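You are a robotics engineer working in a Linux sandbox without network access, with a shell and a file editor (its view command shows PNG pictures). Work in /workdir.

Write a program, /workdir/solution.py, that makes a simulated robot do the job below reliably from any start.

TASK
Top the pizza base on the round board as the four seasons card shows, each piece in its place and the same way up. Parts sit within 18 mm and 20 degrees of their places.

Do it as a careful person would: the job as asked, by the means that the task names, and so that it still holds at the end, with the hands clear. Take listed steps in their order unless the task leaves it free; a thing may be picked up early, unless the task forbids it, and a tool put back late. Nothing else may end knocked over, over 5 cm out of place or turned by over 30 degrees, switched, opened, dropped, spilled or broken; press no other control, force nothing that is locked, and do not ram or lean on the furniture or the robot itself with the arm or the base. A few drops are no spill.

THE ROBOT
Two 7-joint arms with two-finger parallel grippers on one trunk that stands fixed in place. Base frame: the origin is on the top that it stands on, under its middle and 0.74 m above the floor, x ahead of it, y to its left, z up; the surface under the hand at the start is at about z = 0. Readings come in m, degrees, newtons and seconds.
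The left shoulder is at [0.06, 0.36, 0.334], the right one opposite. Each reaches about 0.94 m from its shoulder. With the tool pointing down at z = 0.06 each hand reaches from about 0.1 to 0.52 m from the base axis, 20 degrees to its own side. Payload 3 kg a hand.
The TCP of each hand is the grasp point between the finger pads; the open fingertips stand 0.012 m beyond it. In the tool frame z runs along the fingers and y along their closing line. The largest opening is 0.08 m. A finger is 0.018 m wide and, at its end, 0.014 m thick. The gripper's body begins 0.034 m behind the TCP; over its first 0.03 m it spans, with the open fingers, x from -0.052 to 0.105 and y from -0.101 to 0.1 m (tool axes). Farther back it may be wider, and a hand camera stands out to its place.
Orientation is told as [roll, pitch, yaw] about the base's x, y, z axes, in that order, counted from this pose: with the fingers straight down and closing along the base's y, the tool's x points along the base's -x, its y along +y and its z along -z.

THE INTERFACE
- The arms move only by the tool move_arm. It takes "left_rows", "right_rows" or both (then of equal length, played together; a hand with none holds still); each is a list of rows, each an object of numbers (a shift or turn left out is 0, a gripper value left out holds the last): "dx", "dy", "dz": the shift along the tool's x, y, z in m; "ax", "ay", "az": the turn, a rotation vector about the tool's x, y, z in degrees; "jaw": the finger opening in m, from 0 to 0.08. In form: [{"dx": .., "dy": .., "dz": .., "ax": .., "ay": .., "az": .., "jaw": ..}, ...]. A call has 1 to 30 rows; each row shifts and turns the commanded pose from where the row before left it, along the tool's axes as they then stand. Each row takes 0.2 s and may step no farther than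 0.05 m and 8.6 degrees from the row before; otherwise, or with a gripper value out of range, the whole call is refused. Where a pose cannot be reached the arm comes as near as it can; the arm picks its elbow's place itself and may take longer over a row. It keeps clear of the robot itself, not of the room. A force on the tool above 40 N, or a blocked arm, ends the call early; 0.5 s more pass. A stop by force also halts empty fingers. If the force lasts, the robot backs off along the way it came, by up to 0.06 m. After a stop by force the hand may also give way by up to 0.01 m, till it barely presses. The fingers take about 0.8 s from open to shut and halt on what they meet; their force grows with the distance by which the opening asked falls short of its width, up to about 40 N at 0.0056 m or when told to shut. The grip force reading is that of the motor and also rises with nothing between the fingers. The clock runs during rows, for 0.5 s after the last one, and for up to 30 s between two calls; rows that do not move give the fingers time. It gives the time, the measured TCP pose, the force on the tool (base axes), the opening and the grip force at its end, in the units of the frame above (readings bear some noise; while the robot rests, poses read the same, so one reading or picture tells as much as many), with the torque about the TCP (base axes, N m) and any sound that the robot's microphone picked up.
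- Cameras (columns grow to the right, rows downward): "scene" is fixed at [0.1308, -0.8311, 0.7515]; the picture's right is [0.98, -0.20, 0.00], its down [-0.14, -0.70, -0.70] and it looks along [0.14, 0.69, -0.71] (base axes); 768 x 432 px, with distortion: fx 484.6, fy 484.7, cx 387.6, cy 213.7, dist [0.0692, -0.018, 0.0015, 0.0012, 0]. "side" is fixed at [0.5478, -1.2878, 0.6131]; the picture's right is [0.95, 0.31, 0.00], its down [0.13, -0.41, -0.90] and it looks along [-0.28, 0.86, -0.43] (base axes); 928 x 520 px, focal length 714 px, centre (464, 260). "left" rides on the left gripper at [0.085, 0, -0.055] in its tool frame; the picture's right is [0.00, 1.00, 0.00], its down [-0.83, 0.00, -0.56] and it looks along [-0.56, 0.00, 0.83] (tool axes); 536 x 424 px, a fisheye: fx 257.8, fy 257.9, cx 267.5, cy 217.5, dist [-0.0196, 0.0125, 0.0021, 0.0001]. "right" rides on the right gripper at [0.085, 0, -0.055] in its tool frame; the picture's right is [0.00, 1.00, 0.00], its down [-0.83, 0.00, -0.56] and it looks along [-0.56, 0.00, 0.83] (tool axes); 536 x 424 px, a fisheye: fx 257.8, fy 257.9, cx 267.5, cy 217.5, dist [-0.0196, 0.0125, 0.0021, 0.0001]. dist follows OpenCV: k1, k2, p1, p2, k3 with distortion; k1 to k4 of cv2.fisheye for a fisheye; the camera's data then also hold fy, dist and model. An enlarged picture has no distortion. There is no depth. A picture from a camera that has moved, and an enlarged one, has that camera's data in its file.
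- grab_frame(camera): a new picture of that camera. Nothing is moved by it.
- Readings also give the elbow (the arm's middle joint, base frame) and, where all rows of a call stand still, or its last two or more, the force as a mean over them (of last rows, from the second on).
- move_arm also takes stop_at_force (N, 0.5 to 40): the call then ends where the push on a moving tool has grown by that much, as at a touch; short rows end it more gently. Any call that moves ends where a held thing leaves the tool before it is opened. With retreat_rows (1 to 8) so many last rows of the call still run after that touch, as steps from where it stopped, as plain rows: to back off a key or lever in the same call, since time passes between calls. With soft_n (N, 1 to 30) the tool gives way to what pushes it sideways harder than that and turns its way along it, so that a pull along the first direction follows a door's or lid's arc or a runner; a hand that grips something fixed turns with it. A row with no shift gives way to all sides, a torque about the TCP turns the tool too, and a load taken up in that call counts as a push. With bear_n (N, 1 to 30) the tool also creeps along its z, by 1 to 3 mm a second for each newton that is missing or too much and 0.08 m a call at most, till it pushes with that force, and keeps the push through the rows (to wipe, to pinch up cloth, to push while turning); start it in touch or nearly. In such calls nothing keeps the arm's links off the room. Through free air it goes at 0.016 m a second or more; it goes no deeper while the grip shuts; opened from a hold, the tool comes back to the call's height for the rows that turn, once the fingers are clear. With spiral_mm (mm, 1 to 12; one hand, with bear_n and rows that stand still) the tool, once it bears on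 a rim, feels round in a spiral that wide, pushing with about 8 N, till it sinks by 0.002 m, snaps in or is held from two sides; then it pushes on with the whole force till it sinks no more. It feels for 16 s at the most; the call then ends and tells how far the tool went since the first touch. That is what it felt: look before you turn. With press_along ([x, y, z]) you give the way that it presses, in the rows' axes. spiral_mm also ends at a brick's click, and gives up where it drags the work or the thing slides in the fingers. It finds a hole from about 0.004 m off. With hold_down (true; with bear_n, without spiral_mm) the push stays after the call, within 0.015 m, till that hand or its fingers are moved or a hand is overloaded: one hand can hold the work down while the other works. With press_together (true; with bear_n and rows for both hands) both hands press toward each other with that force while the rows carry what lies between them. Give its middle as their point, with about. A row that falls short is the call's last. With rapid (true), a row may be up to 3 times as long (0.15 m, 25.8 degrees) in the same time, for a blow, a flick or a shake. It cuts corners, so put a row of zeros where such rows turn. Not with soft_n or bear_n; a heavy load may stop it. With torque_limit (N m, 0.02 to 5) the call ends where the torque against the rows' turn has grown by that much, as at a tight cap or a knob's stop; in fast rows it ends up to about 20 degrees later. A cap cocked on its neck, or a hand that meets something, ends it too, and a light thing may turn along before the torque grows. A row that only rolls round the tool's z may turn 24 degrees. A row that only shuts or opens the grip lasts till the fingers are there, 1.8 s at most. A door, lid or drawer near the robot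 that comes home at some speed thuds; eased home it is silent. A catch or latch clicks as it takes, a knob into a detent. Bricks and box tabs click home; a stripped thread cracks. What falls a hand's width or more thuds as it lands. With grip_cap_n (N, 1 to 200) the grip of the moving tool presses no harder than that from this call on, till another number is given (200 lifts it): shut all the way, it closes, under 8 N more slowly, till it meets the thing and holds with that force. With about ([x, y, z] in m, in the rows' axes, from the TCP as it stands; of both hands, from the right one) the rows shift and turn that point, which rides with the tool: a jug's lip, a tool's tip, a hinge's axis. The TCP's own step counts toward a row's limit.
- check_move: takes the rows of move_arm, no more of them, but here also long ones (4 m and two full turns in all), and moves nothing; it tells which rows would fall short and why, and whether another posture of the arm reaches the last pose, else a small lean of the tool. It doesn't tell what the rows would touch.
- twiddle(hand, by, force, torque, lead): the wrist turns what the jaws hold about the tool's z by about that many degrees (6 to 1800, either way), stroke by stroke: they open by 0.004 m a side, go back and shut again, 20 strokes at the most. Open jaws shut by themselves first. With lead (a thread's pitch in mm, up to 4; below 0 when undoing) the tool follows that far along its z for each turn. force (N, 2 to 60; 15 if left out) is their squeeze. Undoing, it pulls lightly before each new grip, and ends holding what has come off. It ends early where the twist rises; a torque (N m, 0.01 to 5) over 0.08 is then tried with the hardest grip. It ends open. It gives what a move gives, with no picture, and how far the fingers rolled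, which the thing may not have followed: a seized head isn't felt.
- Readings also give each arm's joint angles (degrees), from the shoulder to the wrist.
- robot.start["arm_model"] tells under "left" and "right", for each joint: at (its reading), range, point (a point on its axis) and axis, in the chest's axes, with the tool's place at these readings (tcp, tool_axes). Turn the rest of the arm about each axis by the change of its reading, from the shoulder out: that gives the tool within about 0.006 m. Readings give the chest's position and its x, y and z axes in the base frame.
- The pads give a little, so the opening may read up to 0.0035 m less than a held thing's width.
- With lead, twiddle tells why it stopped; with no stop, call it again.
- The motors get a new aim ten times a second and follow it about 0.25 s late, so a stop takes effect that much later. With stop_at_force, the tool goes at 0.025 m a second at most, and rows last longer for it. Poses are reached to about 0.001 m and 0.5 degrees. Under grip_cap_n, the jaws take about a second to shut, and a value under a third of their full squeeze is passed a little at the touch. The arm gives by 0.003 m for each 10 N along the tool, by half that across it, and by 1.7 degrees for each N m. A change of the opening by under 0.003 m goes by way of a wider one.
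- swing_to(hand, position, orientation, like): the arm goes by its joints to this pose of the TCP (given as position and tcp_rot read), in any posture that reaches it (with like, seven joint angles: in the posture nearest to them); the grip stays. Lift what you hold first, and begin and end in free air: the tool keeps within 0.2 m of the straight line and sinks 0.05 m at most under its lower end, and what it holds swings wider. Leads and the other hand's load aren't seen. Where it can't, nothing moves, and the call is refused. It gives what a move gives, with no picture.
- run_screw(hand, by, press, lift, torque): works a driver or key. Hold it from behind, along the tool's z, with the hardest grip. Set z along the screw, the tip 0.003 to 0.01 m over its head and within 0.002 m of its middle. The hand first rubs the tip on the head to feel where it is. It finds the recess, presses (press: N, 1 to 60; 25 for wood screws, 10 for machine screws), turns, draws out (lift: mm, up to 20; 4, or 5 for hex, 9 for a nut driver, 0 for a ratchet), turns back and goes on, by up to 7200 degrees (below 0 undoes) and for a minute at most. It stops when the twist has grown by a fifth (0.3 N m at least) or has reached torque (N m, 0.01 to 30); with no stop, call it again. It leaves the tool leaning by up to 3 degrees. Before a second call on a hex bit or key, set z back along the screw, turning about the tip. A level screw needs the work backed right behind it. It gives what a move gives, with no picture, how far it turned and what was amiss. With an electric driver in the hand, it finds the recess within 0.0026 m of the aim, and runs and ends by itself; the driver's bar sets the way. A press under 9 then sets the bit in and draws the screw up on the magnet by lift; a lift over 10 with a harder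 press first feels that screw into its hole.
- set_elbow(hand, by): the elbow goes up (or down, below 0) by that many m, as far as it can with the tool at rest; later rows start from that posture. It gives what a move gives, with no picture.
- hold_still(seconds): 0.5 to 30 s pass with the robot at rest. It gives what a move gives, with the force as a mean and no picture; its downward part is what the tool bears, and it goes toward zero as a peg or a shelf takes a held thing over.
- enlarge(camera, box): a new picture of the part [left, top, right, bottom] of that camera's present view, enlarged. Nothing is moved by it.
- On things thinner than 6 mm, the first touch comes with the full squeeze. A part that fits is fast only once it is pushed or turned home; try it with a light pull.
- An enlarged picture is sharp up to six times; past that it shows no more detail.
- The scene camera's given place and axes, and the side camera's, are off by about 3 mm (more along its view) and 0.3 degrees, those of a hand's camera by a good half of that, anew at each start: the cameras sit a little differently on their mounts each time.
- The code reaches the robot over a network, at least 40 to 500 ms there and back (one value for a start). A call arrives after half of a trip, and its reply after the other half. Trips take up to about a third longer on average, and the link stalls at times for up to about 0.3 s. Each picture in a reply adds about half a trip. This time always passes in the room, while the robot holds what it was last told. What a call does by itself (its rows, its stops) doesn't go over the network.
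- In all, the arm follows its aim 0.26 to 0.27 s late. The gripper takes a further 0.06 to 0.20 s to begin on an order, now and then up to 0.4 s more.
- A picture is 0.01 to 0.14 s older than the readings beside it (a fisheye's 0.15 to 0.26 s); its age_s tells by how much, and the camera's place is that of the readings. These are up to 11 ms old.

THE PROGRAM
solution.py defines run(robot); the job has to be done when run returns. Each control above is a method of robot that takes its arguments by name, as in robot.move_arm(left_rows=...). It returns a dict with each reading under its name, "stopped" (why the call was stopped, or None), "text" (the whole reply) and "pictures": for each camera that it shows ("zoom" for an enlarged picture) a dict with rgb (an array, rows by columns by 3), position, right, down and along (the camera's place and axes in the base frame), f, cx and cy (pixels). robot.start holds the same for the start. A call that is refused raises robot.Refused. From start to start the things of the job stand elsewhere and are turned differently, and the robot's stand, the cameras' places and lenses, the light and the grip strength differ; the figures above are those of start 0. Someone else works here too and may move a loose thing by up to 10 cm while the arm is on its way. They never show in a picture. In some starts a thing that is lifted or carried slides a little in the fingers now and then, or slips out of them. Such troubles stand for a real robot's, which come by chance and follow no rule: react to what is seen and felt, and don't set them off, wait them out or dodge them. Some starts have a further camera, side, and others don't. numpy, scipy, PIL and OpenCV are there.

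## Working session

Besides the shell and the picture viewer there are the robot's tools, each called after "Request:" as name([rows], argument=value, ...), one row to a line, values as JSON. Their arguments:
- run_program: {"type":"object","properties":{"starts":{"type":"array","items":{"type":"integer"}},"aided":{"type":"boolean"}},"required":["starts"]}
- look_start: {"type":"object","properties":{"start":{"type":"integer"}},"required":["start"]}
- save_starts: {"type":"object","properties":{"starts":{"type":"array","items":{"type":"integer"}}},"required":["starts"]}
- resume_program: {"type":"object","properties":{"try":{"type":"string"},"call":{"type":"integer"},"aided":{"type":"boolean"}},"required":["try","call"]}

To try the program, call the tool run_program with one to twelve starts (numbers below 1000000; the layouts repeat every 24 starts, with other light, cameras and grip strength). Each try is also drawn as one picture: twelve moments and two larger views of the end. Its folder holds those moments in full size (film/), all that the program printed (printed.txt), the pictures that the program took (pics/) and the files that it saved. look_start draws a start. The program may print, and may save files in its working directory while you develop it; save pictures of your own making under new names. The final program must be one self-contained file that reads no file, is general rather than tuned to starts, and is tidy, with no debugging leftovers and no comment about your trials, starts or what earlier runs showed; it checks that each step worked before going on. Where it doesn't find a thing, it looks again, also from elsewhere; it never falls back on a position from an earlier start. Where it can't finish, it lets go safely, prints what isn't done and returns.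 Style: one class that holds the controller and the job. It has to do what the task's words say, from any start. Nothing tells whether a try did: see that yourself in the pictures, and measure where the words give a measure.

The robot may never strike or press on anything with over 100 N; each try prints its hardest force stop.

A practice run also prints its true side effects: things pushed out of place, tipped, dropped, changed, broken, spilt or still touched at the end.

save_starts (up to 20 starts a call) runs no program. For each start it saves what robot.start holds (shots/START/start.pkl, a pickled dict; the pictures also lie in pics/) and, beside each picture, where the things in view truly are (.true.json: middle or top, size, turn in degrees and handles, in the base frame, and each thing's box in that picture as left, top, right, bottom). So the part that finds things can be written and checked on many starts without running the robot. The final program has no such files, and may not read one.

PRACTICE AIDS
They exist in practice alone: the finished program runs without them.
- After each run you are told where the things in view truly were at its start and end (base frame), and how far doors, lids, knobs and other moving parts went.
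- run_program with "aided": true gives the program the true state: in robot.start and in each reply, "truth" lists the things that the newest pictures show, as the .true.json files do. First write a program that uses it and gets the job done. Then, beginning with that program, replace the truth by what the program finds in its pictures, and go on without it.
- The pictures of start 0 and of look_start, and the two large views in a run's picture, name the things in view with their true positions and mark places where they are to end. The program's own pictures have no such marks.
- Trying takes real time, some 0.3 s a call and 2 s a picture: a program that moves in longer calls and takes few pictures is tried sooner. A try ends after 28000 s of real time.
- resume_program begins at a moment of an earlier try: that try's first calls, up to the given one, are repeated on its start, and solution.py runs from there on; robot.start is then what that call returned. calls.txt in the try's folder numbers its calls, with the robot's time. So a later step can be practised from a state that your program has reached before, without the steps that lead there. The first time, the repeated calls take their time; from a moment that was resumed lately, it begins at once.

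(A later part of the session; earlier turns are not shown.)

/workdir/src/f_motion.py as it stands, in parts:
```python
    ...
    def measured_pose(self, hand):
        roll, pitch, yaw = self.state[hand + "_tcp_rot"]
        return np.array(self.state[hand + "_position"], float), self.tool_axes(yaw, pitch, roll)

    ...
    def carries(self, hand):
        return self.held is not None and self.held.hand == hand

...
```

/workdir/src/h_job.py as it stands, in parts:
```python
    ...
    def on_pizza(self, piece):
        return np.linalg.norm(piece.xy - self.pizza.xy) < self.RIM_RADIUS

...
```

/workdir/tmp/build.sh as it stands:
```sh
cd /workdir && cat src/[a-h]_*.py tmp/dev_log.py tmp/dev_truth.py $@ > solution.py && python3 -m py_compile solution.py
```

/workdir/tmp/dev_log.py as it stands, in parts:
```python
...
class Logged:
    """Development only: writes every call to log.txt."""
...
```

```bash
cd /workdir; grep -n "passed its limit" runs/044_start107/log.txt | cut -c1-420; echo; sed -n 300,330p runs/044_start240/log.txt | cut -c1-260; echo;  grep -l "passed its limit at 40" runs/*/log.txt
```

```text
545:247 move_arm move<move<take<take t=457.6 right rows=9 pos=[0.332, -0.1845, 0.0376] rot=[0.2, -0.1, 55.9] F=[-0.5, 0.1, -0.2] gap=0.0509 g=0.1 q=[-2, 14, 22, 163, -53, 6, 16] {'stop_at_force': 3} STOP stopped in row 9 (right hand): the force on the tool passed its limit at 40 N (the readings are from after the stop); the commanded pose is now the measured one
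1245:542 move_arm move<move<take<take t=1024.6 right rows=10 pos=[0.4088, -0.3777, 0.0203] rot=[-0.1, 0.1, 0.1] F=[0.1, -0.5, 0.4] gap=0.0461 g=0.0 q=[-35, 20, 19, 156, -58, 8, 41] {'stop_at_force': 3} STOP stopped in row 10 (right hand): the force on the tool passed its limit at 40 N (the readings are from after the stop); the commanded pose is now the measured one

   sees mozz(226,-477) saus(292,-476) saus(466,-428) saus(445,-366) mozz(273,114) oliv(339,113,6) oliv(405,111,43) oliv(471,109,80) mozz(268,50) mush(334,49) mush!(327,-361) mush!(349,-150) mozz(228,-413) toma(294,-412) toma!(401,-173) toma!(318,-218)
139 move_arm move<move<go<travel t=303.9 right rows=6 pos=[0.4625, -0.4283, 0.049] rot=[0.2, 12.1, -0.1] F=[-0.7, 0.3, 0.0] gap=0.0431 g=0.1 q=[-55, 24, 41, 144, -34, 35, 15] {}
   RESID right go ok=1 rest=2 d=[0.3, -0.0, 0.4] r=[0.2, 0.1, -0.1]
140 grab_frame snap<snap<run<run {'camera': 'right'}
   picture 27
141 move_arm move<move<go<travel t=307.1 right rows=10 pos=[0.3298, -0.5769, 0.2694] rot=[0.2, -0.1, 0.4] F=[-0.4, -0.3, 0.3] gap=0.0604 g=0.1 q=[-65, -35, 27, 159, 19, 55, -54] {}
   RESID right go ok=1 rest=0 d=[-0.2, -1.1, -0.6] r=[0.2, -0.1, 0.4]
   PLAN mozzarella left [0.273 0.114] cost 3.31 lean 0 hold 0.002 take_yaw 0 lay_yaw 0 lay_z 0.0085
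142 move_arm move<move<go<travel t=310.8 left rows=9 pos=[0.2737, 0.1131, 0.0499] rot=[-0.3, -0.2, 0.1] F=[-0.7, -0.6, 0.0] gap=0.0503 g=0.1 q=[56, 9, -4, 167, 10, 4, 42] {'grip_cap_n': 200}
   RESID left go ok=1 rest=2 d=[0.7, -0.9, -1.1] r=[-0.3, -0.2, 0.1]
143 grab_frame snap<snap<take<take {'camera': 'left'}
   picture 28
   sees mozz(226,-477) saus(292,-476) saus(466,-428) saus(445,-366) mozz(273,114) oliv(339,113,6) oliv(405,111,43) oliv(471,109,80) mozz(268,50) mush(334,49) mush!(327,-361) mush!(349,-150) mozz(228,-413) toma(294,-412) toma!(401,-173) toma!(318,-218)
144 move_arm move<move<take<take t=313.9 left rows=10 pos=[0.2731, 0.1137, 0.022] rot=[0.1, 0.2, 0.1] F=[-0.1, 0.0, -0.6] gap=0.0503 g=0.1 q=[51, 16, 1, 165, 11, -1, 41] {'stop_at_force': 3}
   RESID left take ok=1 rest=0 d=[0.1, -0.3, 0.0] r=[0.1, 0.2, 0.1]
145 move_arm move<move<shut<take t=317.9 left rows=1 pos=[0.2731, 0.1136, 0.022] rot=[0.1, 0.2, 0.1] F=[-0.5, -0.1, 0.7] gap=0.0340 g=2.1 q=[51, 16, 1, 165, 11, -1, 41] {'grip_cap_n': 1}
   RESID left shut ok=1 rest=0 d=[0.1, -0.4, 0.0] r=[0.1, 0.2, 0.1]
146 move_arm move<move<go<travel t=321.5 left rows=14 pos=[0.4265, 0.0011, 0.0416] rot=[0.0, 0.1, 0.1] F=[-0.5, -0.5, -0.1] gap=0.0336 g=1.5 q=[55, 27, -9, 133, 12, 21, 36] {}
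   RESID left go ok=1 rest=2 d=[-0.3, -0.4, 1.1] r=[-0.0, 0.1, 0.1]
147 move_arm move<move<lower<run t=323.9 left rows=8 pos=[0.4271, 0.0008, 0.0206] rot=[0.0, 0.0, 0.1] F=[1.0, -1.3, 1.8] gap=0.0337 g=1.9 q=[54, 30, -8, 132, 12, 18, 36] {'stop_at_force': 2.5}
   RESID left lower ok=1 rest=0 d=[0.3, -0.7, 0.1] r=[-0.0, 0.0, 0.1]
148 move_arm move<move<let_go<run t=325.0 left rows=1 pos=[0.4268, 0.001, 0.0204] rot=[0.2, 0.1, 0.1] F=[-0.6, -0.2, 0.7] gap=0.0378 g=0.0 q=[54, 30, -8, 132, 12, 19, 36] {} STOP stopped in row 1 (left hand): the force on the tool passed its limit at 40 N (the
   RESID left let_go ok=0 rest=0 d=[-0.0, -0.5, -0.1] r=[0.2, 0.1, 0.1]
149 move_arm move<move<let_go<run t=326.4 left rows=3 pos=[0.4266, 0.0011, 0.0427] rot=[0.1, 0.1, 0.1] F=[0.4, 1.1, -0.1] gap=0.0384 g=0.1 q=[55, 27, -9, 133, 11, 21, 36] {}
   RESID left let_go ok=1 rest=0 d=[-0.2, 0.1, 0.3] r=[0.1, 0.0, -0.0]
150 move_arm move<move<go<travel t=328.1 left rows=5 pos=[0.4533, 0.0015, 0.1098] rot=[0.0, -0.1, 0.0] F=[-0.2, -0.5, -0.6] gap=0.0601 g=0.2 q=[55, 19, -12, 131, 8, 30, 37] {}
   RESID left go ok=1 rest=2 d=[0.1, 0.0, -0.2] r=[-0.0, -0.1, 0.0]
151 grab_frame snap<snap<view<look {'camera': 'left'}
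   picture 29
   sees mozz(226,-477) saus(292,-476) saus(466,-428) saus(445,-366) mozz(427,0) oliv(339,113,6) oliv(405,111,43) oliv(471,110,80) mozz(268,50) mush(334,49) mush!(327,-361) mush!(349,-150) mozz(228,-413) toma(294,-412) toma!(401,-173) toma!(318,-218)
152 move_arm move<move<go<travel t=330.3 left rows=5 pos=[0.4257, 0.0018, 0.0471] rot=[0.0, 0.0, 0.1] F=[0.6, -0.4, 0.2] gap=0.0502 g=0.1 q=[54, 26, -9, 134, 10, 21, 37] {}

runs/015_start41/log.txt
runs/020_start71/log.txt
runs/025_start102/log.txt
runs/025_start112/log.txt
runs/025_start41/log.txt
runs/025_start71/log.txt
runs/029_start206/log.txt
runs/041_start112/log.txt
runs/041_start71/log.txt
runs/042_start112/log.txt
runs/044_start107/log.txt
runs/044_start240/log.txt
```

```bash
cd /workdir; sed -n 660,775p runs/044_start241/log.txt | grep -v RESID | cut -c1-220
```

```text
297 move_arm move<move<shut<take t=665.2 left rows=1 pos=[0.2648, -0.192, 0.036] rot=[0.0, -0.2, 0.0] F=[-0.6, 0.7, -0.1] gap=0.0297 g=4.5 q=[56, 36, 13, 117, -17, 29, 81] {'grip_cap_n': 3}
298 move_arm move<move<go<travel t=669.7 left rows=18 pos=[0.3597, -0.2666, 0.0729] rot=[-0.1, -0.1, -99.6] F=[-0.8, 0.2, 0.7] gap=0.0297 g=4.2 q=[39, 50, 31, 90, -32, 48, -18] {}
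299 grab_frame snap<snap<view<look {'camera': 'left'}
   picture 69
   sees mozz(324,-226) toma!(394,-228) saus(425,-253) oliv(446,-225,64)
300 move_arm move<move<go<travel t=672.9 left rows=6 pos=[0.3861, -0.2758, 0.0583] rot=[-0.1, -0.1, -100.1] F=[-0.6, 1.0, -1.1] gap=0.0297 g=4.5 q=[40, 55, 30, 83, -32, 50, -21] {}
301 move_arm move<move<lower<lay t=675.2 left rows=7 pos=[0.3867, -0.2756, 0.0383] rot=[0.2, 0.3, -100.1] F=[0.0, 0.8, -0.5] gap=0.0297 g=4.3 q=[41, 57, 28, 82, -32, 49, -20] {'stop_at_force': 2.5}
302 move_arm move<move<let_go<lay t=676.7 left rows=1 pos=[0.3865, -0.2756, 0.0381] rot=[0.2, 0.3, -100.1] F=[-0.1, -1.0, 0.5] gap=0.0342 g=0.1 q=[41, 57, 28, 82, -32, 49, -20] {}
303 move_arm move<move<let_go<lay t=678.2 left rows=3 pos=[0.3867, -0.2745, 0.0596] rot=[0.2, 0.3, -100.1] F=[-0.7, -0.7, -0.2] gap=0.0342 g=0.1 q=[40, 55, 29, 83, -32, 50, -21] {}
304 move_arm move<move<go<travel t=680.1 left rows=5 pos=[0.3733, -0.267, 0.109] rot=[0.2, 0.3, -100.1] F=[0.3, -0.1, 0.0] gap=0.0606 g=0.2 q=[38, 48, 32, 89, -30, 52, -20] {}
305 grab_frame snap<snap<view<look {'camera': 'left'}
   picture 70
   sees mozz(324,-226) oliv(444,-224,48) saus(425,-253) saus(389,-279) toma!(328,-145) toma!(394,-227)
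306 move_arm move<move<go<travel t=683.8 left rows=6 pos=[0.3982, -0.234, 0.111] rot=[0.2, 0.1, -118.7] F=[0.3, 0.0, -0.8] gap=0.0606 g=0.1 q=[31, 46, 35, 94, -32, 51, -40] {}
307 grab_frame snap<snap<view<look {'camera': 'left'}
   picture 71
   sees saus(424,-253) mozz(394,-158) oliv(445,-224,44) mozz(323,-226) saus(389,-279) toma!(393,-228) toma!(327,-145)
   PLAN olive left [ 0.445 -0.224] cost 7.41 lean 18 hold 0.0089 take_yaw -136 lay_yaw -90.6 lay_z 0.0294
308 move_arm move<move<go<travel t=687.7 left rows=8 pos=[0.4432, -0.2225, 0.07] rot=[-0.1, 17.7, -135.9] F=[0.9, -0.6, -1.0] gap=0.0334 g=0.0 q=[40, 52, 27, 83, -45, 61, -51] {'grip_cap_n': 200}
309 grab_frame snap<snap<take<take {'camera': 'left'}
   picture 72
   sees oliv(444,-224,52)
310 move_arm move<move<take<take t=691.6 left rows=9 pos=[0.4444, -0.2221, 0.0419] rot=[-0.1, 17.7, -135.9] F=[-0.2, 0.6, 0.4] gap=0.0334 g=0.2 q=[41, 55, 26, 82, -46, 59, -50] {'stop_at_force': 3}
311 move_arm move<move<take<take t=692.8 left rows=1 pos=[0.4449, -0.2226, 0.0433] rot=[-0.1, 17.7, -135.9] F=[0.6, 0.0, 0.6] gap=0.0334 g=0.0 q=[41, 55, 26, 82, -46, 60, -50] {}
312 move_arm move<move<shut<take t=694.9 left rows=1 pos=[0.4448, -0.223, 0.0432] rot=[-0.1, 18.1, -135.9] F=[0.3, -0.6, -0.8] gap=0.0175 g=7.5 q=[41, 55, 26, 82, -46, 60, -50] {'grip_cap_n': 7}
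313 move_arm move<move<go<travel t=697.8 left rows=10 pos=[0.3851, -0.2173, 0.0701] rot=[-0.1, 18.1, -90.6] F=[-0.2, 0.1, 0.6] gap=0.0175 g=6.5 q=[44, 52, 24, 82, -29, 70, -13] {}
314 grab_frame snap<snap<view<look {'camera': 'left'}
   picture 73
   sees mozz(395,-158)
315 move_arm move<move<go<travel t=701.7 left rows=9 pos=[0.4256, -0.1252, 0.0636] rot=[0.0, 18.0, -90.5] F=[0.1, 1.0, -0.7] gap=0.0175 g=7.6 q=[34, 43, 25, 99, -31, 61, -15] {}
316 move_arm move<move<lower<lay t=704.0 left rows=7 pos=[0.426, -0.1258, 0.0443] rot=[0.0, 18.0, -90.5] F=[0.0, 0.2, 0.6] gap=0.0175 g=7.4 q=[34, 45, 24, 98, -32, 59, -15] {'stop_at_force': 2.5}
317 move_arm move<move<let_go<lay t=705.4 left rows=1 pos=[0.4261, -0.1258, 0.0444] rot=[0.0, 18.0, -90.5] F=[0.6, -0.5, -0.6] gap=0.0228 g=0.1 q=[34, 45, 24, 98, -32, 59, -15] {}
318 move_arm move<move<let_go<lay t=706.9 left rows=3 pos=[0.4263, -0.1256, 0.0653] rot=[0.0, 18.0, -90.5] F=[0.2, 0.0, -0.1] gap=0.0228 g=0.1 q=[34, 43, 25, 99, -31, 61, -16] {}
319 move_arm move<move<go<travel t=709.0 left rows=6 pos=[0.4008, -0.1791, 0.1105] rot=[0.3, -0.2, -90.6] F=[-0.1, 0.0, -0.2] gap=0.0598 g=0.1 q=[29, 37, 31, 107, -27, 43, -16] {}
320 grab_frame snap<snap<view<look {'camera': 'left'}
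   picture 74
   sees oliv(427,-128,-86) toma!(394,-228) mozz(394,-159) toma!(327,-146)
321 move_arm move<move<go<travel t=714.9 left rows=13 pos=[0.3307, 0.2032, 0.2695] rot=[-0.1, 0.4, -0.1] F=[0.2, 0.3, -0.3] gap=0.0598 g=0.1 q=[9, -42, 22, 164, 17, 57, 16] {}
322 move_arm move<move<go<travel t=717.9 right rows=8 pos=[0.352, -0.4768, 0.1103] rot=[0.0, 5.2, -20.1] F=[0.7, -1.1, 0.4] gap=0.0596 g=0.1 q=[-129, 70, 89, 161, -80, 74, 50] {}
323 grab_frame snap<snap<view<look {'camera': 'right'}
   picture 75
   sees saus(322,-470) mush!(297,-355)
   PLAN sausage right [ 0.322 -0.47 ] cost 3.23 lean 6 hold 0.0034 take_yaw -12 lay_yaw 16 lay_z 0.0261
324 move_arm move<move<go<travel t=721.2 right rows=5 pos=[0.3484, -0.4763, 0.1061] rot=[0.1, 5.2, -19.1] F=[-0.7, -0.6, -0.2] gap=0.0437 g=0.0 q=[-129, 70, 88, 161, -81, 74, 49] {'grip_cap_n': 200}
325 move_arm move<move<go<travel t=722.5 right rows=6 pos=[0.3485, -0.4762, 0.1061] rot=[0.1, 5.2, -19.1] F=[-0.6, 0.4, 0.1] gap=0.0437 g=0.0 q=[-129, 70, 88, 161, -81, 74, 49] {'grip_cap_n': 200}
326 move_arm move<move<go<travel t=723.9 right rows=6 pos=[0.3485, -0.4762, 0.1061] rot=[0.1, 5.2, -19.1] F=[-0.1, 0.1, -0.3] gap=0.0437 g=0.1 q=[-129, 70, 88, 161, -81, 74, 49] {'grip_cap_n': 200}
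   RECOVER the right hand did not get there: out of reach
327 move_arm move<move<recover<recover t=725.8 right rows=3 pos=[0.3488, -0.4757, 0.1293] rot=[0.0, 5.2, -19.1] F=[0.6, -0.9, 1.0] gap=0.0437 g=0.1 q=[-130, 80, 92, 161, -81, 85, 49] {}
328 move_arm move<move<go<travel t=727.4 right rows=5 pos=[0.3489, -0.4757, 0.1292] rot=[0.0, 5.2, -19.1] F=[0.6, 0.0, 0.1] gap=0.0595 g=0.0 q=[-130, 80, 92, 161, -81, 85, 49] {}
329 move_arm move<move<go<travel t=728.6 right rows=5 pos=[0.3489, -0.4756, 0.1292] rot=[0.0, 5.2, -19.1] F=[-0.3, 0.3, -0.1] gap=0.0595 g=0.0 q=[-130, 80, 92, 161, -81, 85, 49] {}
330 move_arm move<move<go<travel t=729.7 right rows=5 pos=[0.3489, -0.4757, 0.1292] rot=[0.0, 5.2, -19.1] F=[0.1, -0.1, -0.2] gap=0.0595 g=0.0 q=[-130, 80, 92, 161, -81, 85, 49] {}
331 move_arm move<move<go<travel t=731.4 right rows=5 pos=[0.3489, -0.4756, 0.1292] rot=[0.0, 5.2, -19.1] F=[0.1, -0.2, 0.1] gap=0.0595 g=0.0 q=[-130, 80, 92, 161, -81, 85, 49] {}
332 move_arm move<move<go<travel t=732.5 right rows=5 pos=[0.3489, -0.4757, 0.1292] rot=[0.0, 5.2, -19.1] F=[0.5, -0.1, -0.7] gap=0.0595 g=0.0 q=[-130, 80, 92, 161, -81, 85, 49] {}
333 move_arm move<move<go<travel t=733.7 right rows=5 pos=[0.3489, -0.4756, 0.1292] rot=[0.0, 5.2, -19.1] F=[0.1, -0.5, 0.1] gap=0.0595 g=0.1 q=[-130, 80, 92, 161, -81, 85, 49] {}
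   RECOVER the right hand did not get there: out of reach
334 move_arm move<move<recover<recover t=735.2 right rows=3 pos=[0.3488, -0.4753, 0.1539] rot=[0.1, 5.2, -19.1] F=[-0.2, 0.5, -0.5] gap=0.0595 g=0.1 q=[-131, 80, 97, 161, -76, 87, 49] {}
335 move_arm move<move<go<travel t=737.8 right rows=5 pos=[0.3392, -0.4767, 0.2002] rot=[-0.3, 0.1, -0.3] F=[-0.3, -0.9, 0.8] gap=0.0595 g=0.0 q=[-143, 69, 111, 166, -65, 74, 24] {}
336 grab_frame snap<snap<view<look {'camera': 'right'}
   picture 76
   sees toma(456,-519) saus(323,-471) mush!(299,-354) mush!(422,-421)
337 move_arm move<move<go<travel t=743.1 right rows=8 pos=[0.3441, -0.4869, 0.1096] rot=[0.1, 0.3, -39.9] F=[0.0, -0.7, -0.3] gap=0.0595 g=0.1 q=[-143, 22, 104, 168, -52, 28, 51] {}
338 grab_frame snap<snap<view<look {'camera': 'right'}
   picture 77
   sees saus(322,-469) mush!(420,-421) mush!(297,-355)
   PLAN sausage right [ 0.322 -0.469] cost 3.63 lean 6 hold 0.0034 take_yaw -40 lay_yaw 16 lay_z 0.0262
339 move_arm move<move<go<travel t=747.1 right rows=6 pos=[0.3203, -0.4693, 0.0523] rot=[0.1, 5.9, -39.9] F=[-0.8, -0.1, -0.2] gap=0.0434 g=0.0 q=[-87, 9, 53, 170, -31, 12, 37] {'grip_cap_n': 200}
340 grab_frame snap<snap<take<take {'camera': 'right'}
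   picture 78
   sees mush!(298,-354) saus(323,-470)
341 move_arm move<move<take<take t=750.9 right rows=10 pos=[0.3229, -0.4694, 0.0228] rot=[0.1, 6.0, -39.9] F=[1.2, -0.6, 0.1] gap=0.0434 g=0.1 q=[-67, 17, 28, 165, -54, 10, 54] {'stop_at_force': 3}
342 move_arm move<move<take<take t=752.0 right rows=1 pos=[0.3224, -0.4705, 0.0239] rot=[0.1, 5.9, -39.9] F=[0.0, 1.0, -0.2] gap=0.0434 g=0.0 q=[-68, 17, 28, 165, -53, 10, 54] {}
343 move_arm move<move<shut<take t=754.4 right rows=1 pos=[0.3223, -0.4704, 0.0237] rot=[0.1, 6.0, -39.9] F=[-0.1, 0.4, -0.6] gap=0.0292 g=2.3 q=[-67, 17, 28, 165, -53, 10, 54] {'grip_cap_n': 3}
344 move_arm move<move<go<travel t=760.2 right rows=19 pos=[0.4382, -0.1894, 0.0695] rot=[-0.2, 6.1, 15.9] F=[-0.6, 0.0, -0.3] gap=0.0292 g=2.3 q=[-14, 16, 34, 148, -20, 26, 22] {}
345 grab_frame snap<snap<view<look {'camera': 'right'}
   picture 79
   sees mozz(396,-158) saus(425,-253) saus(390,-280) toma!(395,-228) toma!(329,-145)
346 move_arm move<move<go<travel t=763.5 right rows=6 pos=[0.4485, -0.2174, 0.0588] rot=[-0.2, 6.1, 15.8] F=[0.3, -0.5, -0.5] gap=0.0292 g=2.3 q=[-15, 18, 30, 148, -23, 24, 20] {}
```

```bash
cd /workdir; grep -n " right rows" runs/044_start241/log.txt | awk -F: '$1<724' | tail -32 | cut -c1-200; python3 - <<'E'
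import glob,re,numpy as np
for pat in ('028*','029*','030*','040*','043*','044*','039*'):
  for d in sorted(glob.glob('/workdir/runs/'+pat)):
    out=d[-13:]
    for h in ('left','right'):
        q=np.array([eval(m) for m in re.findall(h+r' rows=.*? q=(\[.*?\])',open(d+'/log.txt').read())])
        out+=' | %s min %s max %s'%(h,q.min(0)[:5].tolist(),q.max(0)[:5].tolist())
    print(out)
E
```

```text
560:254 move_arm move<move<go<travel t=567.0 right rows=5 pos=[0.3914, -0.154, 0.057] rot=[0.1, 12.3, 43.6] F=[-0.7, -1.1, -0.4] gap=0.0337 g=2.4 q=[-76, -36, 117, 145, 50, 43, -46] {}
562:255 move_arm move<move<lower<lay t=569.6 right rows=7 pos=[0.3926, -0.1555, 0.0363] rot=[-0.2, 12.0, 44.0] F=[0.4, -0.2, 0.3] gap=0.0338 g=2.3 q=[-80, -38, 122, 144, 54, 41, -48] {'stop_at_force':
564:256 move_arm move<move<let_go<lay t=570.9 right rows=1 pos=[0.3925, -0.1554, 0.0365] rot=[-0.2, 12.0, 44.0] F=[-0.9, -0.7, 0.7] gap=0.0408 g=0.3 q=[-80, -38, 122, 144, 54, 41, -48] {}
566:257 move_arm move<move<let_go<lay t=572.4 right rows=3 pos=[0.3913, -0.1563, 0.0581] rot=[-0.2, 12.0, 44.0] F=[0.4, -0.5, -0.1] gap=0.0407 g=0.1 q=[-75, -36, 117, 146, 50, 42, -46] {}
568:258 move_arm move<move<go<travel t=574.3 right rows=5 pos=[0.3981, -0.1498, 0.1113] rot=[-0.2, -0.1, 44.0] F=[0.2, 0.7, 0.2] gap=0.0599 g=0.0 q=[-60, -25, 101, 153, 51, 32, -48] {}
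573:260 move_arm move<move<go<travel t=581.8 right rows=23 pos=[0.3181, -0.549, 0.1081] rot=[-0.1, 0.2, -92.0] F=[0.3, -0.4, 1.0] gap=0.0599 g=0.1 q=[-105, -30, 85, 165, 62, 35, 13] {}
579:262 move_arm move<move<go<travel t=585.6 right rows=6 pos=[0.3151, -0.5183, 0.0409] rot=[0.0, 0.0, -95.7] F=[0.4, -0.5, -0.1] gap=0.0507 g=0.0 q=[-128, -29, 118, 162, 84, 26, 5] {'grip_cap_n': 200
584:264 move_arm move<move<take<take t=589.1 right rows=9 pos=[0.3142, -0.5166, 0.0157] rot=[0.0, 0.0, -96.2] F=[0.1, 0.0, -0.1] gap=0.0507 g=0.0 q=[-133, -36, 126, 160, 94, 28, 0] {'stop_at_force': 3
586:265 move_arm move<move<shut<take t=591.2 right rows=1 pos=[0.3142, -0.5165, 0.0157] rot=[0.0, 0.0, -96.2] F=[0.7, 0.1, 0.4] gap=0.0362 g=1.0 q=[-133, -36, 126, 160, 94, 28, 0] {'grip_cap_n': 1}
588:266 move_arm move<move<shut<take t=592.6 right rows=1 pos=[0.3142, -0.5165, 0.0156] rot=[0.0, 0.0, -96.2] F=[0.5, -0.1, -0.5] gap=0.0511 g=0.0 q=[-133, -36, 126, 160, 94, 28, 0] {}
590:267 move_arm move<move<shut<take t=594.9 right rows=1 pos=[0.3141, -0.5165, 0.0157] rot=[0.0, 0.0, -96.2] F=[0.5, 0.0, 1.5] gap=0.0335 g=1.7 q=[-133, -36, 126, 160, 94, 28, 0] {'grip_cap_n': 1}
592:268 move_arm move<move<go<travel t=599.9 right rows=20 pos=[0.3904, -0.1876, 0.0738] rot=[-0.2, 0.0, 16.0] F=[0.2, 0.9, 0.0] gap=0.0333 g=1.1 q=[-82, -18, 121, 157, 49, 20, -23] {}
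597:270 move_arm move<move<go<travel t=603.5 right rows=7 pos=[0.3297, -0.2228, 0.0574] rot=[0.3, 0.0, 16.0] F=[0.1, 0.4, -0.3] gap=0.0333 g=1.6 q=[-87, -11, 129, 167, 58, 11, -30] {}
599:271 move_arm move<move<lower<lay t=605.8 right rows=7 pos=[0.3271, -0.2231, 0.0375] rot=[0.3, 0.0, 16.0] F=[-0.4, -0.3, 0.4] gap=0.0333 g=1.2 q=[-92, -18, 138, 163, 76, 12, -44] {'stop_at_force': 
601:272 move_arm move<move<let_go<lay t=607.1 right rows=1 pos=[0.327, -0.223, 0.0375] rot=[-0.2, -0.3, 16.0] F=[-0.4, 0.1, -0.2] gap=0.0416 g=0.1 q=[-92, -18, 138, 163, 76, 12, -44] {}
603:273 move_arm move<move<let_go<lay t=608.6 right rows=3 pos=[0.3266, -0.2222, 0.0603] rot=[-0.2, -0.3, 16.0] F=[0.5, 0.1, -0.4] gap=0.0413 g=0.0 q=[-81, -11, 124, 168, 56, 10, -28] {}
605:274 move_arm move<move<go<travel t=610.7 right rows=5 pos=[0.3645, -0.2005, 0.1128] rot=[-0.2, -0.3, 16.1] F=[-0.1, -0.4, 0.4] gap=0.0604 g=0.1 q=[-41, -16, 79, 164, 41, 25, -17] {}
610:276 move_arm move<move<go<travel t=615.2 right rows=6 pos=[0.35, -0.2161, 0.1091] rot=[0.2, 0.2, 39.8] F=[-0.8, 0.1, 0.2] gap=0.0604 g=0.0 q=[-32, -15, 69, 168, 39, 23, -40] {}
616:278 move_arm move<move<go<travel t=620.1 right rows=7 pos=[0.3079, -0.2585, 0.0635] rot=[-0.1, 18.2, 40.1] F=[-0.5, -0.1, -0.2] gap=0.0445 g=0.1 q=[-70, -12, 102, 167, 18, 30, -26] {'grip_cap_n': 
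621:280 move_arm move<move<take<take t=624.0 right rows=10 pos=[0.3042, -0.2593, 0.0356] rot=[-0.1, 17.7, 40.1] F=[-0.1, -0.3, 0.4] gap=0.0445 g=0.2 q=[-90, -17, 126, 166, 31, 25, -35] {'stop_at_force
623:281 move_arm move<move<take<take t=625.1 right rows=1 pos=[0.3041, -0.2593, 0.0356] rot=[0.0, 17.7, 40.1] F=[0.3, -0.2, 0.7] gap=0.0445 g=0.0 q=[-90, -17, 126, 166, 31, 25, -35] {}
625:282 move_arm move<move<shut<take t=627.6 right rows=1 pos=[0.3045, -0.2589, 0.0366] rot=[0.0, 17.7, 40.1] F=[-1.0, -0.1, -0.3] gap=0.0286 g=4.2 q=[-89, -17, 126, 166, 30, 25, -34] {'grip_cap_n': 3
627:283 move_arm move<move<go<travel t=631.2 right rows=13 pos=[0.3686, -0.1636, 0.0731] rot=[-0.1, 17.8, 107.6] F=[0.7, -0.3, -0.4] gap=0.0286 g=4.3 q=[-76, -18, 118, 158, -2, 21, -63] {}
632:285 move_arm move<move<go<travel t=635.1 right rows=9 pos=[0.4246, -0.2526, 0.0566] rot=[-0.1, 18.1, 108.3] F=[0.8, -0.1, 0.1] gap=0.0286 g=4.4 q=[-99, -22, 126, 158, -1, 12, -78] {}
634:286 move_arm move<move<lower<lay t=637.8 right rows=7 pos=[0.4242, -0.2534, 0.0364] rot=[-0.1, 18.1, 108.3] F=[0.8, -0.4, -0.5] gap=0.0286 g=4.3 q=[-106, -25, 134, 157, 1, 9, -79] {'stop_at_force'
636:287 move_arm move<move<let_go<lay t=639.1 right rows=1 pos=[0.4242, -0.2535, 0.0364] rot=[-0.1, 18.1, 108.3] F=[0.1, -0.2, -0.5] gap=0.0337 g=0.0 q=[-106, -25, 134, 157, 1, 9, -79] {}
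638:288 move_arm move<move<let_go<lay t=640.6 right rows=3 pos=[0.4243, -0.254, 0.0601] rot=[0.1, 18.0, 108.1] F=[-0.1, 0.6, 0.0] gap=0.0337 g=0.0 q=[-98, -21, 125, 158, -1, 13, -78] {}
640:289 move_arm move<move<go<travel t=643.2 right rows=8 pos=[0.4019, -0.2023, 0.11] rot=[0.1, 0.2, 81.1] F=[0.5, -0.5, -0.7] gap=0.0596 g=0.1 q=[-84, 1, 108, 160, -2, 20, -55] {}
645:291 move_arm move<move<go<travel t=649.5 right rows=14 pos=[0.3352, -0.1855, 0.1105] rot=[0.1, -0.1, 0.1] F=[1.1, 0.2, 0.5] gap=0.0596 g=0.0 q=[-105, 10, 131, 169, -23, 19, 48] {}
650:293 move_arm move<move<go<travel t=655.5 right rows=13 pos=[0.3278, -0.5799, 0.2702] rot=[0.3, 0.0, -0.2] F=[0.9, 0.0, 0.2] gap=0.0596 g=0.0 q=[-152, 68, 118, 154, -56, 82, 5] {}
717:322 move_arm move<move<go<travel t=717.9 right rows=8 pos=[0.352, -0.4768, 0.1103] rot=[0.0, 5.2, -20.1] F=[0.7, -1.1, 0.4] gap=0.0596 g=0.1 q=[-129, 70, 89, 161, -80, 74, 50] {}
723:324 move_arm move<move<go<travel t=721.2 right rows=5 pos=[0.3484, -0.4763, 0.1061] rot=[0.1, 5.2, -19.1] F=[-0.7, -0.6, -0.2] gap=0.0437 g=0.0 q=[-129, 70, 88, 161, -81, 74, 49] {'grip_cap_n': 20
/028_start200 | left min [8, -40, -5, 95, -47] max [59, 44, 41, 165, 6] | right min [-31, -41, -142, 140, -42] max [143, 40, 40, 172, 78]
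/028_start201 | left min [32, -49, -39, 94, -47] max [93, 44, 14, 171, 57] | right min [-32, -51, -143, 137, -63] max [147, 40, 41, 172, 55]
/028_start202 | left min [30, -52, -55, 87, -47] max [98, 46, 19, 172, 57] | right min [-34, -40, -142, 141, -49] max [143, 40, 44, 172, 80]
/028_start203 | left min [19, -42, -18, 85, -47] max [68, 47, 22, 171, 16] | right min [-30, -38, -36, 141, -59] max [38, 24, 35, 172, 40]
/029_start204 | left min [22, -41, -14, 82, -47] max [65, 49, 21, 169, 16] | right min [-140, -51, -13, 130, -72] max [7, 25, 137, 174, 84]
/029_start205 | left min [29, -42, -20, 95, -47] max [70, 43, 25, 166, 17] | right min [-55, -36, -10, 140, -67] max [9, 23, 66, 172, 39]
/029_start206 | left min [28, -44, -24, 65, -47] max [74, 58, 19, 171, 26] | right min [-33, -46, -48, 142, -52] max [59, 27, 43, 172, 39]
/029_start207 | left min [27, -40, -10, 94, -47] max [58, 44, 30, 169, 14] | right min [-37, -36, -25, 144, -58] max [25, 22, 47, 173, 37]
/029_start208 | left min [17, -41, -6, 92, -47] max [57, 47, 39, 169, 13] | right min [-7, -48, -71, 143, -46] max [79, 26, 6, 172, 74]
/029_start209 | left min [30, -55, -53, 66, -47] max [105, 57, 19, 171, 53] | right min [-26, -37, -34, 144, -56] max [41, 22, 34, 172, 41]
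/029_start210 | left min [21, -41, -20, 94, -47] max [65, 43, 22, 172, 24] | right min [-32, -36, -26, 136, -58] max [32, 20, 39, 172, 39]
/029_start211 | left min [30, -47, -56, 84, -47] max [93, 49, 16, 171, 49] | right min [-5, -50, -140, 142, -80] max [139, 29, 2, 172, 56]
/029_start212 | left min [22, -41, -19, 92, -47] max [68, 44, 21, 167, 18] | right min [-42, -36, -2, 144, -69] max [5, 22, 51, 172, 36]
/029_start213 | left min [17, -41, -4, 93, -47] max [58, 46, 31, 166, 12] | right min [-28, -46, -60, 140, -37] max [69, 28, 34, 173, 71]
/029_start214 | left min [19, -42, -20, 95, -47] max [68, 43, 25, 168, 23] | right min [-3, -59, -128, 142, -87] max [131, 27, -8, 173, 76]
/029_start215 | left min [34, -58, -59, 94, -47] max [117, 49, 17, 173, 53] | right min [-30, -36, -24, 142, -57] max [28, 22, 39, 172, 40]
030_start1012 | left min [8, -40, -1, 95, -47] max [56, 45, 40, 168, 12] | right min [-41, -36, -14, 139, -25] max [17, 22, 50, 173, 41]
030_start1022 | left min [28, -44, -30, 89, -48] max [80, 45, 30, 173, 60] | right min [-4, -62, -137, 141, -52] max [138, 25, 1, 172, 59]
/030_start216 | left min [18, -40, -6, 95, -47] max [60, 43, 31, 168, 17] | right min [-53, -37, -6, 138, -26] max [12, 23, 67, 172, 43]
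/030_start217 | left min [30, -48, -125, 77, -47] max [158, 70, 18, 172, 91] | right min [-38, -36, -31, 140, -27] max [29, 23, 46, 172, 45]
/030_start218 | left min [-97, -47, 34, 92, -82] max [24, 62, 128, 163, 30] | right min [-21, -62, -137, 138, -51] max [138, 24, 20, 173, 48]
/030_start219 | left min [15, -41, -1, 95, -47] max [55, 46, 40, 166, 11] | right min [-57, -37, -8, 125, -32] max [12, 29, 75, 173, 48]
/030_start220 | left min [4, -40, -4, 81, -47] max [56, 52, 44, 168, 34] | right min [-4, -48, -141, 141, -70] max [134, 29, 1, 173, 51]
/030_start221 | left min [28, -42, -26, 84, -47] max [75, 47, 18, 170, 35] | right min [-33, -42, -42, 136, -31] max [59, 28, 42, 173, 43]
/030_start222 | left min [2, -44, -1, 82, -47] max [58, 51, 39, 167, 29] | right min [-27, -36, -21, 140, -18] max [27, 23, 31, 173, 42]
/030_start223 | left min [20, -41, -10, 90, -48] max [57, 45, 31, 166, 14] | right min [-41, -36, -11, 141, -59] max [14, 23, 48, 172, 41]
/040_start230 | left min [32, -55, -59, 93, -47] max [106, 49, 15, 170, 69] | right min [-30, -41, -40, 139, -31] max [54, 26, 37, 173, 40]
/040_start231 | left min [1, -42, -1, 95, -47] max [56, 45, 45, 167, 12] | right min [-28, -45, -47, 143, -36] max [56, 26, 32, 173, 41]
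/040_start232 | left min [5, -41, -9, 96, -47] max [58, 42, 42, 171, 17] | right min [-30, -36, -32, 145, -28] max [33, 20, 37, 172, 40]
/043_start232 | left min [21, -41, -8, 96, -47] max [58, 41, 26, 169, 10] | right min [-30, -36, -28, 143, -52] max [30, 22, 37, 172, 40]
/043_start233 | left min [30, -48, -40, 88, -46] max [92, 46, 18, 170, 45] | right min [-25, -40, -39, 144, -45] max [47, 23, 28, 172, 49]
/043_start234 | left min [-7, -45, -1, 92, -65] max [50, 45, 69, 170, 33] | right min [-37, -39, -36, 144, -26] max [41, 22, 30, 173, 42]
/043_start235 | left min [24, -44, -22, 86, -47] max [74, 46, 21, 171, 27] | right min [-31, -36, -25, 143, -46] max [36, 21, 40, 173, 41]
/043_start236 | left min [23, -41, -12, 92, -47] max [58, 44, 24, 167, 16] | right min [-38, -35, -13, 144, -24] max [18, 22, 43, 173, 38]
/043_start237 | left min [26, -40, -3, 94, -47] max [58, 46, 32, 166, 8] | right min [2, -54, -139, 139, -74] max [143, 33, -13, 171, 57]
/043_start238 | left min [26, -47, -40, 94, -47] max [85, 43, 18, 169, 43] | right min [-3, -50, -142, 138, -77] max [129, 29, 1, 172, 52]
/043_start239 | left min [34, -56, -75, 94, -47] max [136, 52, 14, 170, 62] | right min [-33, -35, -20, 141, -33] max [26, 23, 42, 173, 38]
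/044_start107 | left min [-63, -100, -109, 88, -65] max [125, 53, 108, 172, 129] | right min [-153, -46, -7, 136, -58] max [8, 67, 143, 172, 110]
/044_start123 | left min [-113, -56, -52, 88, -112] max [84, 98, 164, 167, 132] | right min [-139, -46, -12, 131, -70] max [10, 28, 144, 172, 111]
/044_start141 | left min [-88, -48, -60, 30, -52] max [95, 81, 127, 170, 135] | right min [-41, -98, -159, 128, -81] max [146, 50, 29, 174, 120]
/044_start152 | left min [33, -100, -122, 84, -47] max [128, 59, 14, 168, 131] | right min [-1, -56, -141, 136, -63] max [125, 29, -1, 171, 117]
/044_start240 | left min [-89, -100, -115, 90, -66] max [146, 54, 144, 169, 128] | right min [-155, -54, -16, 132, -72] max [20, 95, 142, 174, 111]
/044_start241 | left min [-12, -99, -91, 70, -48] max [127, 58, 56, 170, 126] | right min [-154, -52, -18, 132, -81] max [28, 80, 138, 173, 110]
/039_start107 | left min [27, -46, -126, 84, -60] max [164, 86, 18, 165, 128] | right min [-154, -44, -7, 112, -90] max [9, 88, 137, 173, 110]
/039_start112 | left min [28, -99, -122, 93, -89] max [164, 45, 19, 169, 129] | right min [-154, -59, -5, 132, -83] max [5, 83, 141, 173, 110]
/039_start123 | left min [14, -99, -124, 71, -52] max [164, 67, 33, 167, 134] | right min [-75, -44, -12, 136, -53] max [11, 31, 76, 173, 111]
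/039_start137 | left min [24, -48, -99, 83, -47] max [131, 52, 19, 172, 128] | right min [-151, -41, -7, 129, -80] max [3, 68, 137, 174, 110]
/039_start141 | left min [-101, -44, -52, 62, -71] max [91, 70, 131, 166, 134] | right min [-152, -42, -20, 136, -66] max [19, 66, 126, 174, 112]
/039_start152 | left min [-5, -99, -108, 68, -50] max [126, 62, 42, 168, 130] | right min [-1, -99, -143, 136, -84] max [154, 51, -2, 171, 118]
```

```bash
cd /workdir; ls -la tmp/probe*; grep -oh "passed its limit at [0-9]* N" runs/*/log.txt | sort | uniq -c; grep -h -B3 "RECOVER.*slipped" runs/02[89]*/log.txt runs/030*/log.txt runs/040*/log.txt runs/043*/log.txt | grep -v RESID | cut -c1-230
```

```text
-rw-r--r-- 1 agent agent 3454 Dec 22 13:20 tmp/probe_ab.py
-rw-r--r-- 1 agent agent 3538 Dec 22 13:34 tmp/probe_c.py
-rw-r--r-- 1 agent agent 5540 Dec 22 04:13 tmp/probe_flip.py
-rw-r--r-- 1 agent agent  946 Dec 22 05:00 tmp/probe_jaw.py
-rw-r--r-- 1 agent agent 1818 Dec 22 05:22 tmp/probe_mozz.py
-rw-r--r-- 1 agent agent 1939 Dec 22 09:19 tmp/probe_mozz2.py
-rw-r--r-- 1 agent agent 1691 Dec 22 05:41 tmp/probe_saus.py
-rw-r--r-- 1 agent agent 2981 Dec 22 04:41 tmp/probe_scatter.py
-rw-r--r-- 1 agent agent 2809 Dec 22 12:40 tmp/probe_scatter2.py
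-rw-r--r-- 1 agent agent 2302 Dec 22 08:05 tmp/probe_wedge.py
     21 passed its limit at 40 N
33 move_arm move<shut<take<take t=60.7 right rows=1 pos=[0.2525, -0.3943, 0.0247] rot=[0.0, 29.8, -0.1] F=[-0.5, 0.2, -0.5] gap=0.0515 g=0.1 q=[-17, 10, 7, 170, -12, 31, 2] {}
34 move_arm move<shut<take<take t=62.9 right rows=1 pos=[0.2526, -0.3943, 0.0248] rot=[0.0, 29.7, -0.1] F=[-1.0, 0.7, -0.1] gap=0.0365 g=0.4 q=[-17, 10, 7, 170, -12, 31, 2] {'grip_cap_n': 1}
35 move_arm move<go<travel<view t=64.5 right rows=14 pos=[0.2683, -0.3771, 0.0726] rot=[-0.3, 29.9, -4.4] F=[-0.8, 0.1, 0.8] gap=0.0198 g=0.1 q=[-14, -2, 10, 169, 0, 43, 0] {} STOP stopped in row 5 (right hand): the held thing lef
   RECOVER the mozzarella slipped from the fingers
--
43 move_arm move<take<take<transfer t=78.2 right rows=10 pos=[0.2494, -0.3957, 0.0254] rot=[0.0, 30.0, -27.8] F=[-0.1, 0.1, 0.9] gap=0.0513 g=0.0 q=[-18, 10, 5, 170, 12, 30, 2] {'stop_at_force': 3}
44 move_arm move<shut<take<take t=81.7 right rows=1 pos=[0.2494, -0.3957, 0.0254] rot=[0.0, 30.0, -27.7] F=[-0.8, 0.0, 0.6] gap=0.0352 g=7.3 q=[-18, 10, 5, 170, 12, 30, 2] {'grip_cap_n': 1}
45 move_arm move<go<travel<view t=83.0 right rows=14 pos=[0.2504, -0.3949, 0.068] rot=[0.0, 29.6, -28.2] F=[-0.9, 0.2, -0.6] gap=0.0227 g=0.0 q=[-18, -3, 4, 172, 11, 40, 4] {} STOP stopped in row 4 (right hand): the held thing lef
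   RECOVER the mozzarella slipped from the fingers
--
   picture 18
   sees 
59 move_arm move<go<travel<lower t=109.4 right rows=5 pos=[0.3248, -0.2169, 0.0583] rot=[-0.1, 35.9, 43.9] F=[0.5, -0.1, 0.7] gap=0.0233 g=0.1 q=[2, 16, 28, 148, -18, 54, 3] {} STOP stopped in row 5 (right hand): the held thing le
   RECOVER the mozzarella slipped from the fingers
--
99 move_arm move<shut<take<take t=180.5 right rows=1 pos=[0.2511, -0.4577, 0.0254] rot=[-0.1, 23.9, -24.1] F=[0.0, 0.2, -0.7] gap=0.0515 g=0.2 q=[-28, 9, 1, 170, -4, 25, 0] {}
100 move_arm move<shut<take<take t=183.3 right rows=1 pos=[0.251, -0.4577, 0.026] rot=[-0.1, 23.9, -24.1] F=[-1.1, 0.5, 0.2] gap=0.0358 g=0.5 q=[-28, 9, 1, 170, -4, 25, 0] {'grip_cap_n': 1}
101 move_arm move<go<travel<view t=185.9 right rows=16 pos=[0.3348, -0.3467, 0.0727] rot=[-0.2, 23.9, -33.8] F=[-0.2, 0.1, -1.0] gap=0.0217 g=0.1 q=[-14, 2, 12, 164, 20, 37, 14] {} STOP stopped in row 10 (right hand): the held thi
   RECOVER the mozzarella slipped from the fingers
--
   picture 20
   sees mozz(322,-151) mozz(322,-219)
83 move_arm move<go<travel<lower t=150.9 right rows=3 pos=[0.388, -0.2176, 0.0577] rot=[0.3, 24.0, -39.9] F=[0.2, 0.5, -0.3] gap=0.0157 g=0.1 q=[-10, 13, 27, 153, 28, 31, 31] {} STOP stopped in row 3 (right hand): the held thing l
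   RECOVER the mozzarella slipped from the fingers
--
202 move_arm move<take<take<transfer t=364.4 left rows=11 pos=[0.3455, 0.1034, 0.0267] rot=[-0.1, 0.0, 4.0] F=[-0.5, -0.5, -0.2] gap=0.0325 g=0.1 q=[38, 18, 2, 156, -6, 5, 51] {'stop_at_force': 3}
203 move_arm move<shut<take<take t=366.4 left rows=1 pos=[0.3455, 0.1035, 0.0267] rot=[-0.1, 0.0, 4.0] F=[0.4, 0.5, 0.5] gap=0.0177 g=7.3 q=[38, 18, 2, 156, -6, 5, 51] {'grip_cap_n': 7}
204 move_arm move<go<travel<view t=368.8 left rows=16 pos=[0.3554, -0.0274, 0.0725] rot=[-0.2, 0.3, -37.7] F=[-0.5, -0.8, -0.2] gap=0.0001 g=23.5 q=[38, 20, 13, 139, -10, 22, 22] {} STOP stopped in row 9 (left hand): the held thin
   RECOVER the olive slipped from the fingers
--
80 move_arm move<shut<take<take t=141.9 left rows=1 pos=[0.2624, 0.1049, 0.021] rot=[-0.1, 0.2, -0.1] F=[0.3, 1.3, -0.8] gap=0.0514 g=0.1 q=[47, 16, -1, 165, -20, -1, 66] {}
81 move_arm move<shut<take<take t=144.0 left rows=1 pos=[0.2624, 0.105, 0.0209] rot=[-0.1, 0.2, -0.1] F=[0.1, 0.5, 0.6] gap=0.0349 g=6.7 q=[47, 16, -1, 165, -20, -2, 66] {'grip_cap_n': 1}
82 move_arm move<go<travel<view t=145.2 left rows=19 pos=[0.2634, 0.105, 0.0629] rot=[-0.3, -0.2, -0.1] F=[0.1, 0.8, 0.7] gap=0.0212 g=0.0 q=[33, 6, 15, 168, -12, 7, 60] {} STOP stopped in row 4 (left hand): the held thing left th
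   RECOVER the mozzarella slipped from the fingers
--
27 move_arm move<shut<take<take t=58.8 right rows=1 pos=[0.2567, -0.4085, 0.025] rot=[0.0, 30.1, -0.2] F=[-0.2, -0.5, 0.4] gap=0.0509 g=0.1 q=[20, 12, -27, 168, 3, 31, -10] {}
28 move_arm move<shut<take<take t=61.1 right rows=1 pos=[0.2567, -0.4084, 0.025] rot=[0.0, 30.1, -0.2] F=[-0.9, -0.2, 1.8] gap=0.0347 g=6.0 q=[20, 12, -27, 168, 3, 31, -10] {'grip_cap_n': 1}
29 move_arm move<go<travel<view t=63.6 right rows=14 pos=[0.3212, -0.3278, 0.0725] rot=[-0.3, 30.0, -19.5] F=[-0.1, -0.3, -0.5] gap=0.0273 g=0.0 q=[28, 4, -25, 161, 18, 45, 6] {} STOP stopped in row 9 (right hand): the held thing 
   RECOVER the mozzarella slipped from the fingers
--
85 move_arm move<take<take<transfer t=148.2 left rows=10 pos=[0.2202, 0.0488, 0.0212] rot=[0.0, -0.1, 0.2] F=[0.4, 1.1, -0.4] gap=0.0506 g=0.1 q=[57, 18, 1, 161, -19, 1, 77] {'stop_at_force': 3}
86 move_arm move<shut<take<take t=150.0 left rows=1 pos=[0.2197, 0.049, 0.021] rot=[0.1, -0.1, 0.2] F=[-0.3, 0.2, 0.2] gap=0.0349 g=1.0 q=[57, 18, 1, 161, -19, 1, 77] {'grip_cap_n': 1}
87 move_arm move<go<travel<view t=151.3 left rows=16 pos=[0.2221, 0.0486, 0.0699] rot=[-0.2, -0.5, 0.1] F=[0.6, 0.4, -0.3] gap=0.0233 g=0.0 q=[46, 6, 14, 164, -10, 10, 70] {} STOP stopped in row 4 (left hand): the held thing left 
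   RECOVER the mozzarella slipped from the fingers
--
29 move_arm move<take<take<transfer t=48.7 left rows=1 pos=[0.2654, 0.0508, 0.0221] rot=[-0.1, 0.0, 0.0] F=[0.7, 0.9, -1.2] gap=0.0508 g=0.2 q=[51, 18, 2, 158, -12, 4, 65] {}
30 move_arm move<shut<take<take t=50.6 left rows=1 pos=[0.2655, 0.0507, 0.0221] rot=[-0.1, 0.0, 0.0] F=[0.0, -0.2, 0.3] gap=0.0353 g=6.7 q=[51, 18, 2, 158, -12, 4, 65] {'grip_cap_n': 1}
31 move_arm move<go<travel<view t=51.9 left rows=16 pos=[0.2647, 0.0506, 0.0605] rot=[-0.1, -0.2, -0.1] F=[-0.4, -0.1, 0.4] gap=0.0246 g=0.0 q=[46, 10, 8, 160, -9, 10, 63] {} STOP stopped in row 3 (left hand): the held thing left 
   RECOVER the mozzarella slipped from the fingers
--
29 move_arm move<shut<take<take t=51.4 left rows=1 pos=[0.2815, 0.044, 0.0226] rot=[0.0, 0.1, -0.2] F=[-0.6, -0.1, -0.9] gap=0.0510 g=0.1 q=[-8, 34, 48, 148, -74, 26, 107] {}
30 move_arm move<shut<take<take t=53.2 left rows=1 pos=[0.2814, 0.044, 0.0225] rot=[0.0, 0.1, -0.2] F=[-0.2, -0.3, 0.5] gap=0.0349 g=0.9 q=[-8, 34, 48, 148, -74, 26, 107] {'grip_cap_n': 1}
31 move_arm move<go<travel<view t=55.3 left rows=16 pos=[0.3126, -0.0236, 0.0709] rot=[0.1, 0.3, -0.2] F=[0.5, -0.3, -0.7] gap=0.0235 g=0.1 q=[-9, 34, 58, 140, -57, 34, 96] {} STOP stopped in row 8 (left hand): the held thing left
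   RECOVER the mozzarella slipped from the fingers
--
61 move_arm move<shut<take<take t=103.3 left rows=1 pos=[0.2415, 0.0891, 0.0218] rot=[-0.2, -0.3, 0.0] F=[0.3, 0.8, 0.6] gap=0.0504 g=0.0 q=[51, 17, -2, 164, -31, -1, 79] {}
62 move_arm move<shut<take<take t=105.3 left rows=1 pos=[0.2415, 0.089, 0.0217] rot=[-0.2, -0.3, 0.0] F=[-0.4, 0.8, -0.3] gap=0.0347 g=1.3 q=[51, 17, -2, 164, -31, -1, 79] {'grip_cap_n': 1}
63 move_arm move<go<travel<view t=107.5 left rows=19 pos=[0.2938, 0.0088, 0.0707] rot=[0.2, 0.0, 0.0] F=[1.1, 0.9, 1.0] gap=0.0221 g=0.1 q=[33, 14, 20, 151, -16, 17, 68] {} STOP stopped in row 9 (left hand): the held thing left th
   RECOVER the mozzarella slipped from the fingers
--
229 move_arm move<take<take<transfer t=401.8 right rows=11 pos=[0.3312, -0.4187, 0.024] rot=[-0.5, 12.2, 0.0] F=[0.2, 0.1, 0.7] gap=0.0437 g=0.2 q=[-20, 12, 4, 167, -19, 14, 4] {'stop_at_force': 3}
230 move_arm move<shut<take<take t=403.6 right rows=1 pos=[0.3312, -0.4187, 0.0239] rot=[-0.5, 12.2, 0.0] F=[-0.6, 0.2, -0.2] gap=0.0289 g=6.2 q=[-20, 12, 4, 167, -19, 14, 4] {'grip_cap_n': 7}
231 move_arm move<go<travel<view t=406.2 right rows=16 pos=[0.3543, -0.2819, 0.0714] rot=[-0.6, 12.4, 18.5] F=[0.1, 0.6, -0.9] gap=0.0129 g=0.1 q=[-8, 2, 22, 165, -5, 26, 1] {} STOP stopped in row 11 (right hand): the held thing l
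   RECOVER the tomato slipped from the fingers
--
152 move_arm move<move<go<travel t=288.7 left rows=22 pos=[0.3652, -0.1634, 0.0726] rot=[0.0, 0.3, -73.5] F=[0.2, 0.3, -0.1] gap=0.0001 g=23.2 q=[68, 33, -8, 114, 8, 34, -19] {} STOP stopped in row 20 (left hand): the held thing l
   RECOVER the olive slipped from the fingers
--
82 move_arm move<move<go<travel t=143.7 right rows=16 pos=[0.2508, -0.4628, 0.0743] rot=[0.0, 23.5, -17.1] F=[0.1, 0.0, 0.9] gap=0.0244 g=0.0 q=[-32, -5, 5, 173, -6, 36, -4] {} STOP stopped in row 4 (right hand): the held thing le
   RECOVER the mozzarella slipped from the fingers
```

```bash
cd /workdir; cat > tmp/probe_drop.py <<'E'

class Probe(Dev):
    """Development only: lets a third of the pieces fall somewhere on their way."""
    drop_at = None; drops = 0
    def take(self, plan):
        super().take(plan)
        if not hasattr(self, 'rng'):
            self.rng = np.random.default_rng(int(abs(self.robot.start['pictures']['scene']['position'][0]) * 1e6))
        self.drop_at = None
        if plan.piece.tries == 1 and not self.on_pizza(plan.piece) and plan.piece.flipped < 0.4 and self.rng.random() < 0.36:
            self.drop_at = int(self.rng.integers(4, 20))
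    def move(self, hand, poses, **kw):
        if self.carries(hand) and self.drop_at is not None and sys._getframe(1).f_code.co_name == 'go':
            rows, ends = self.rows(hand, poses, kw['step'], 8)
            if len(rows) > self.drop_at:
                k = self.drop_at; self.drop_at = None
                rows = rows[:k + 1]; rows[max(k - 2, 0)]['jaw'] = self.held.width + 0.006
                self.robot.f.write('   DROP %s\n' % self.held.piece.kind)
                self.state = self.robot.move_arm(**{hand + '_rows': rows})
                self.state = self.robot.move_arm(**{hand + '_rows': [{'jaw': 0.0}]})
                self.aim[hand] = self.measured_pose(hand)
                return False
            self.drop_at -= len(rows)
        return super().move(hand, poses, **kw)

def run(robot):
    Probe(Logged(robot)).run()
E
sh tmp/build.sh tmp/probe_drop.py
```

```text
(no output)
```

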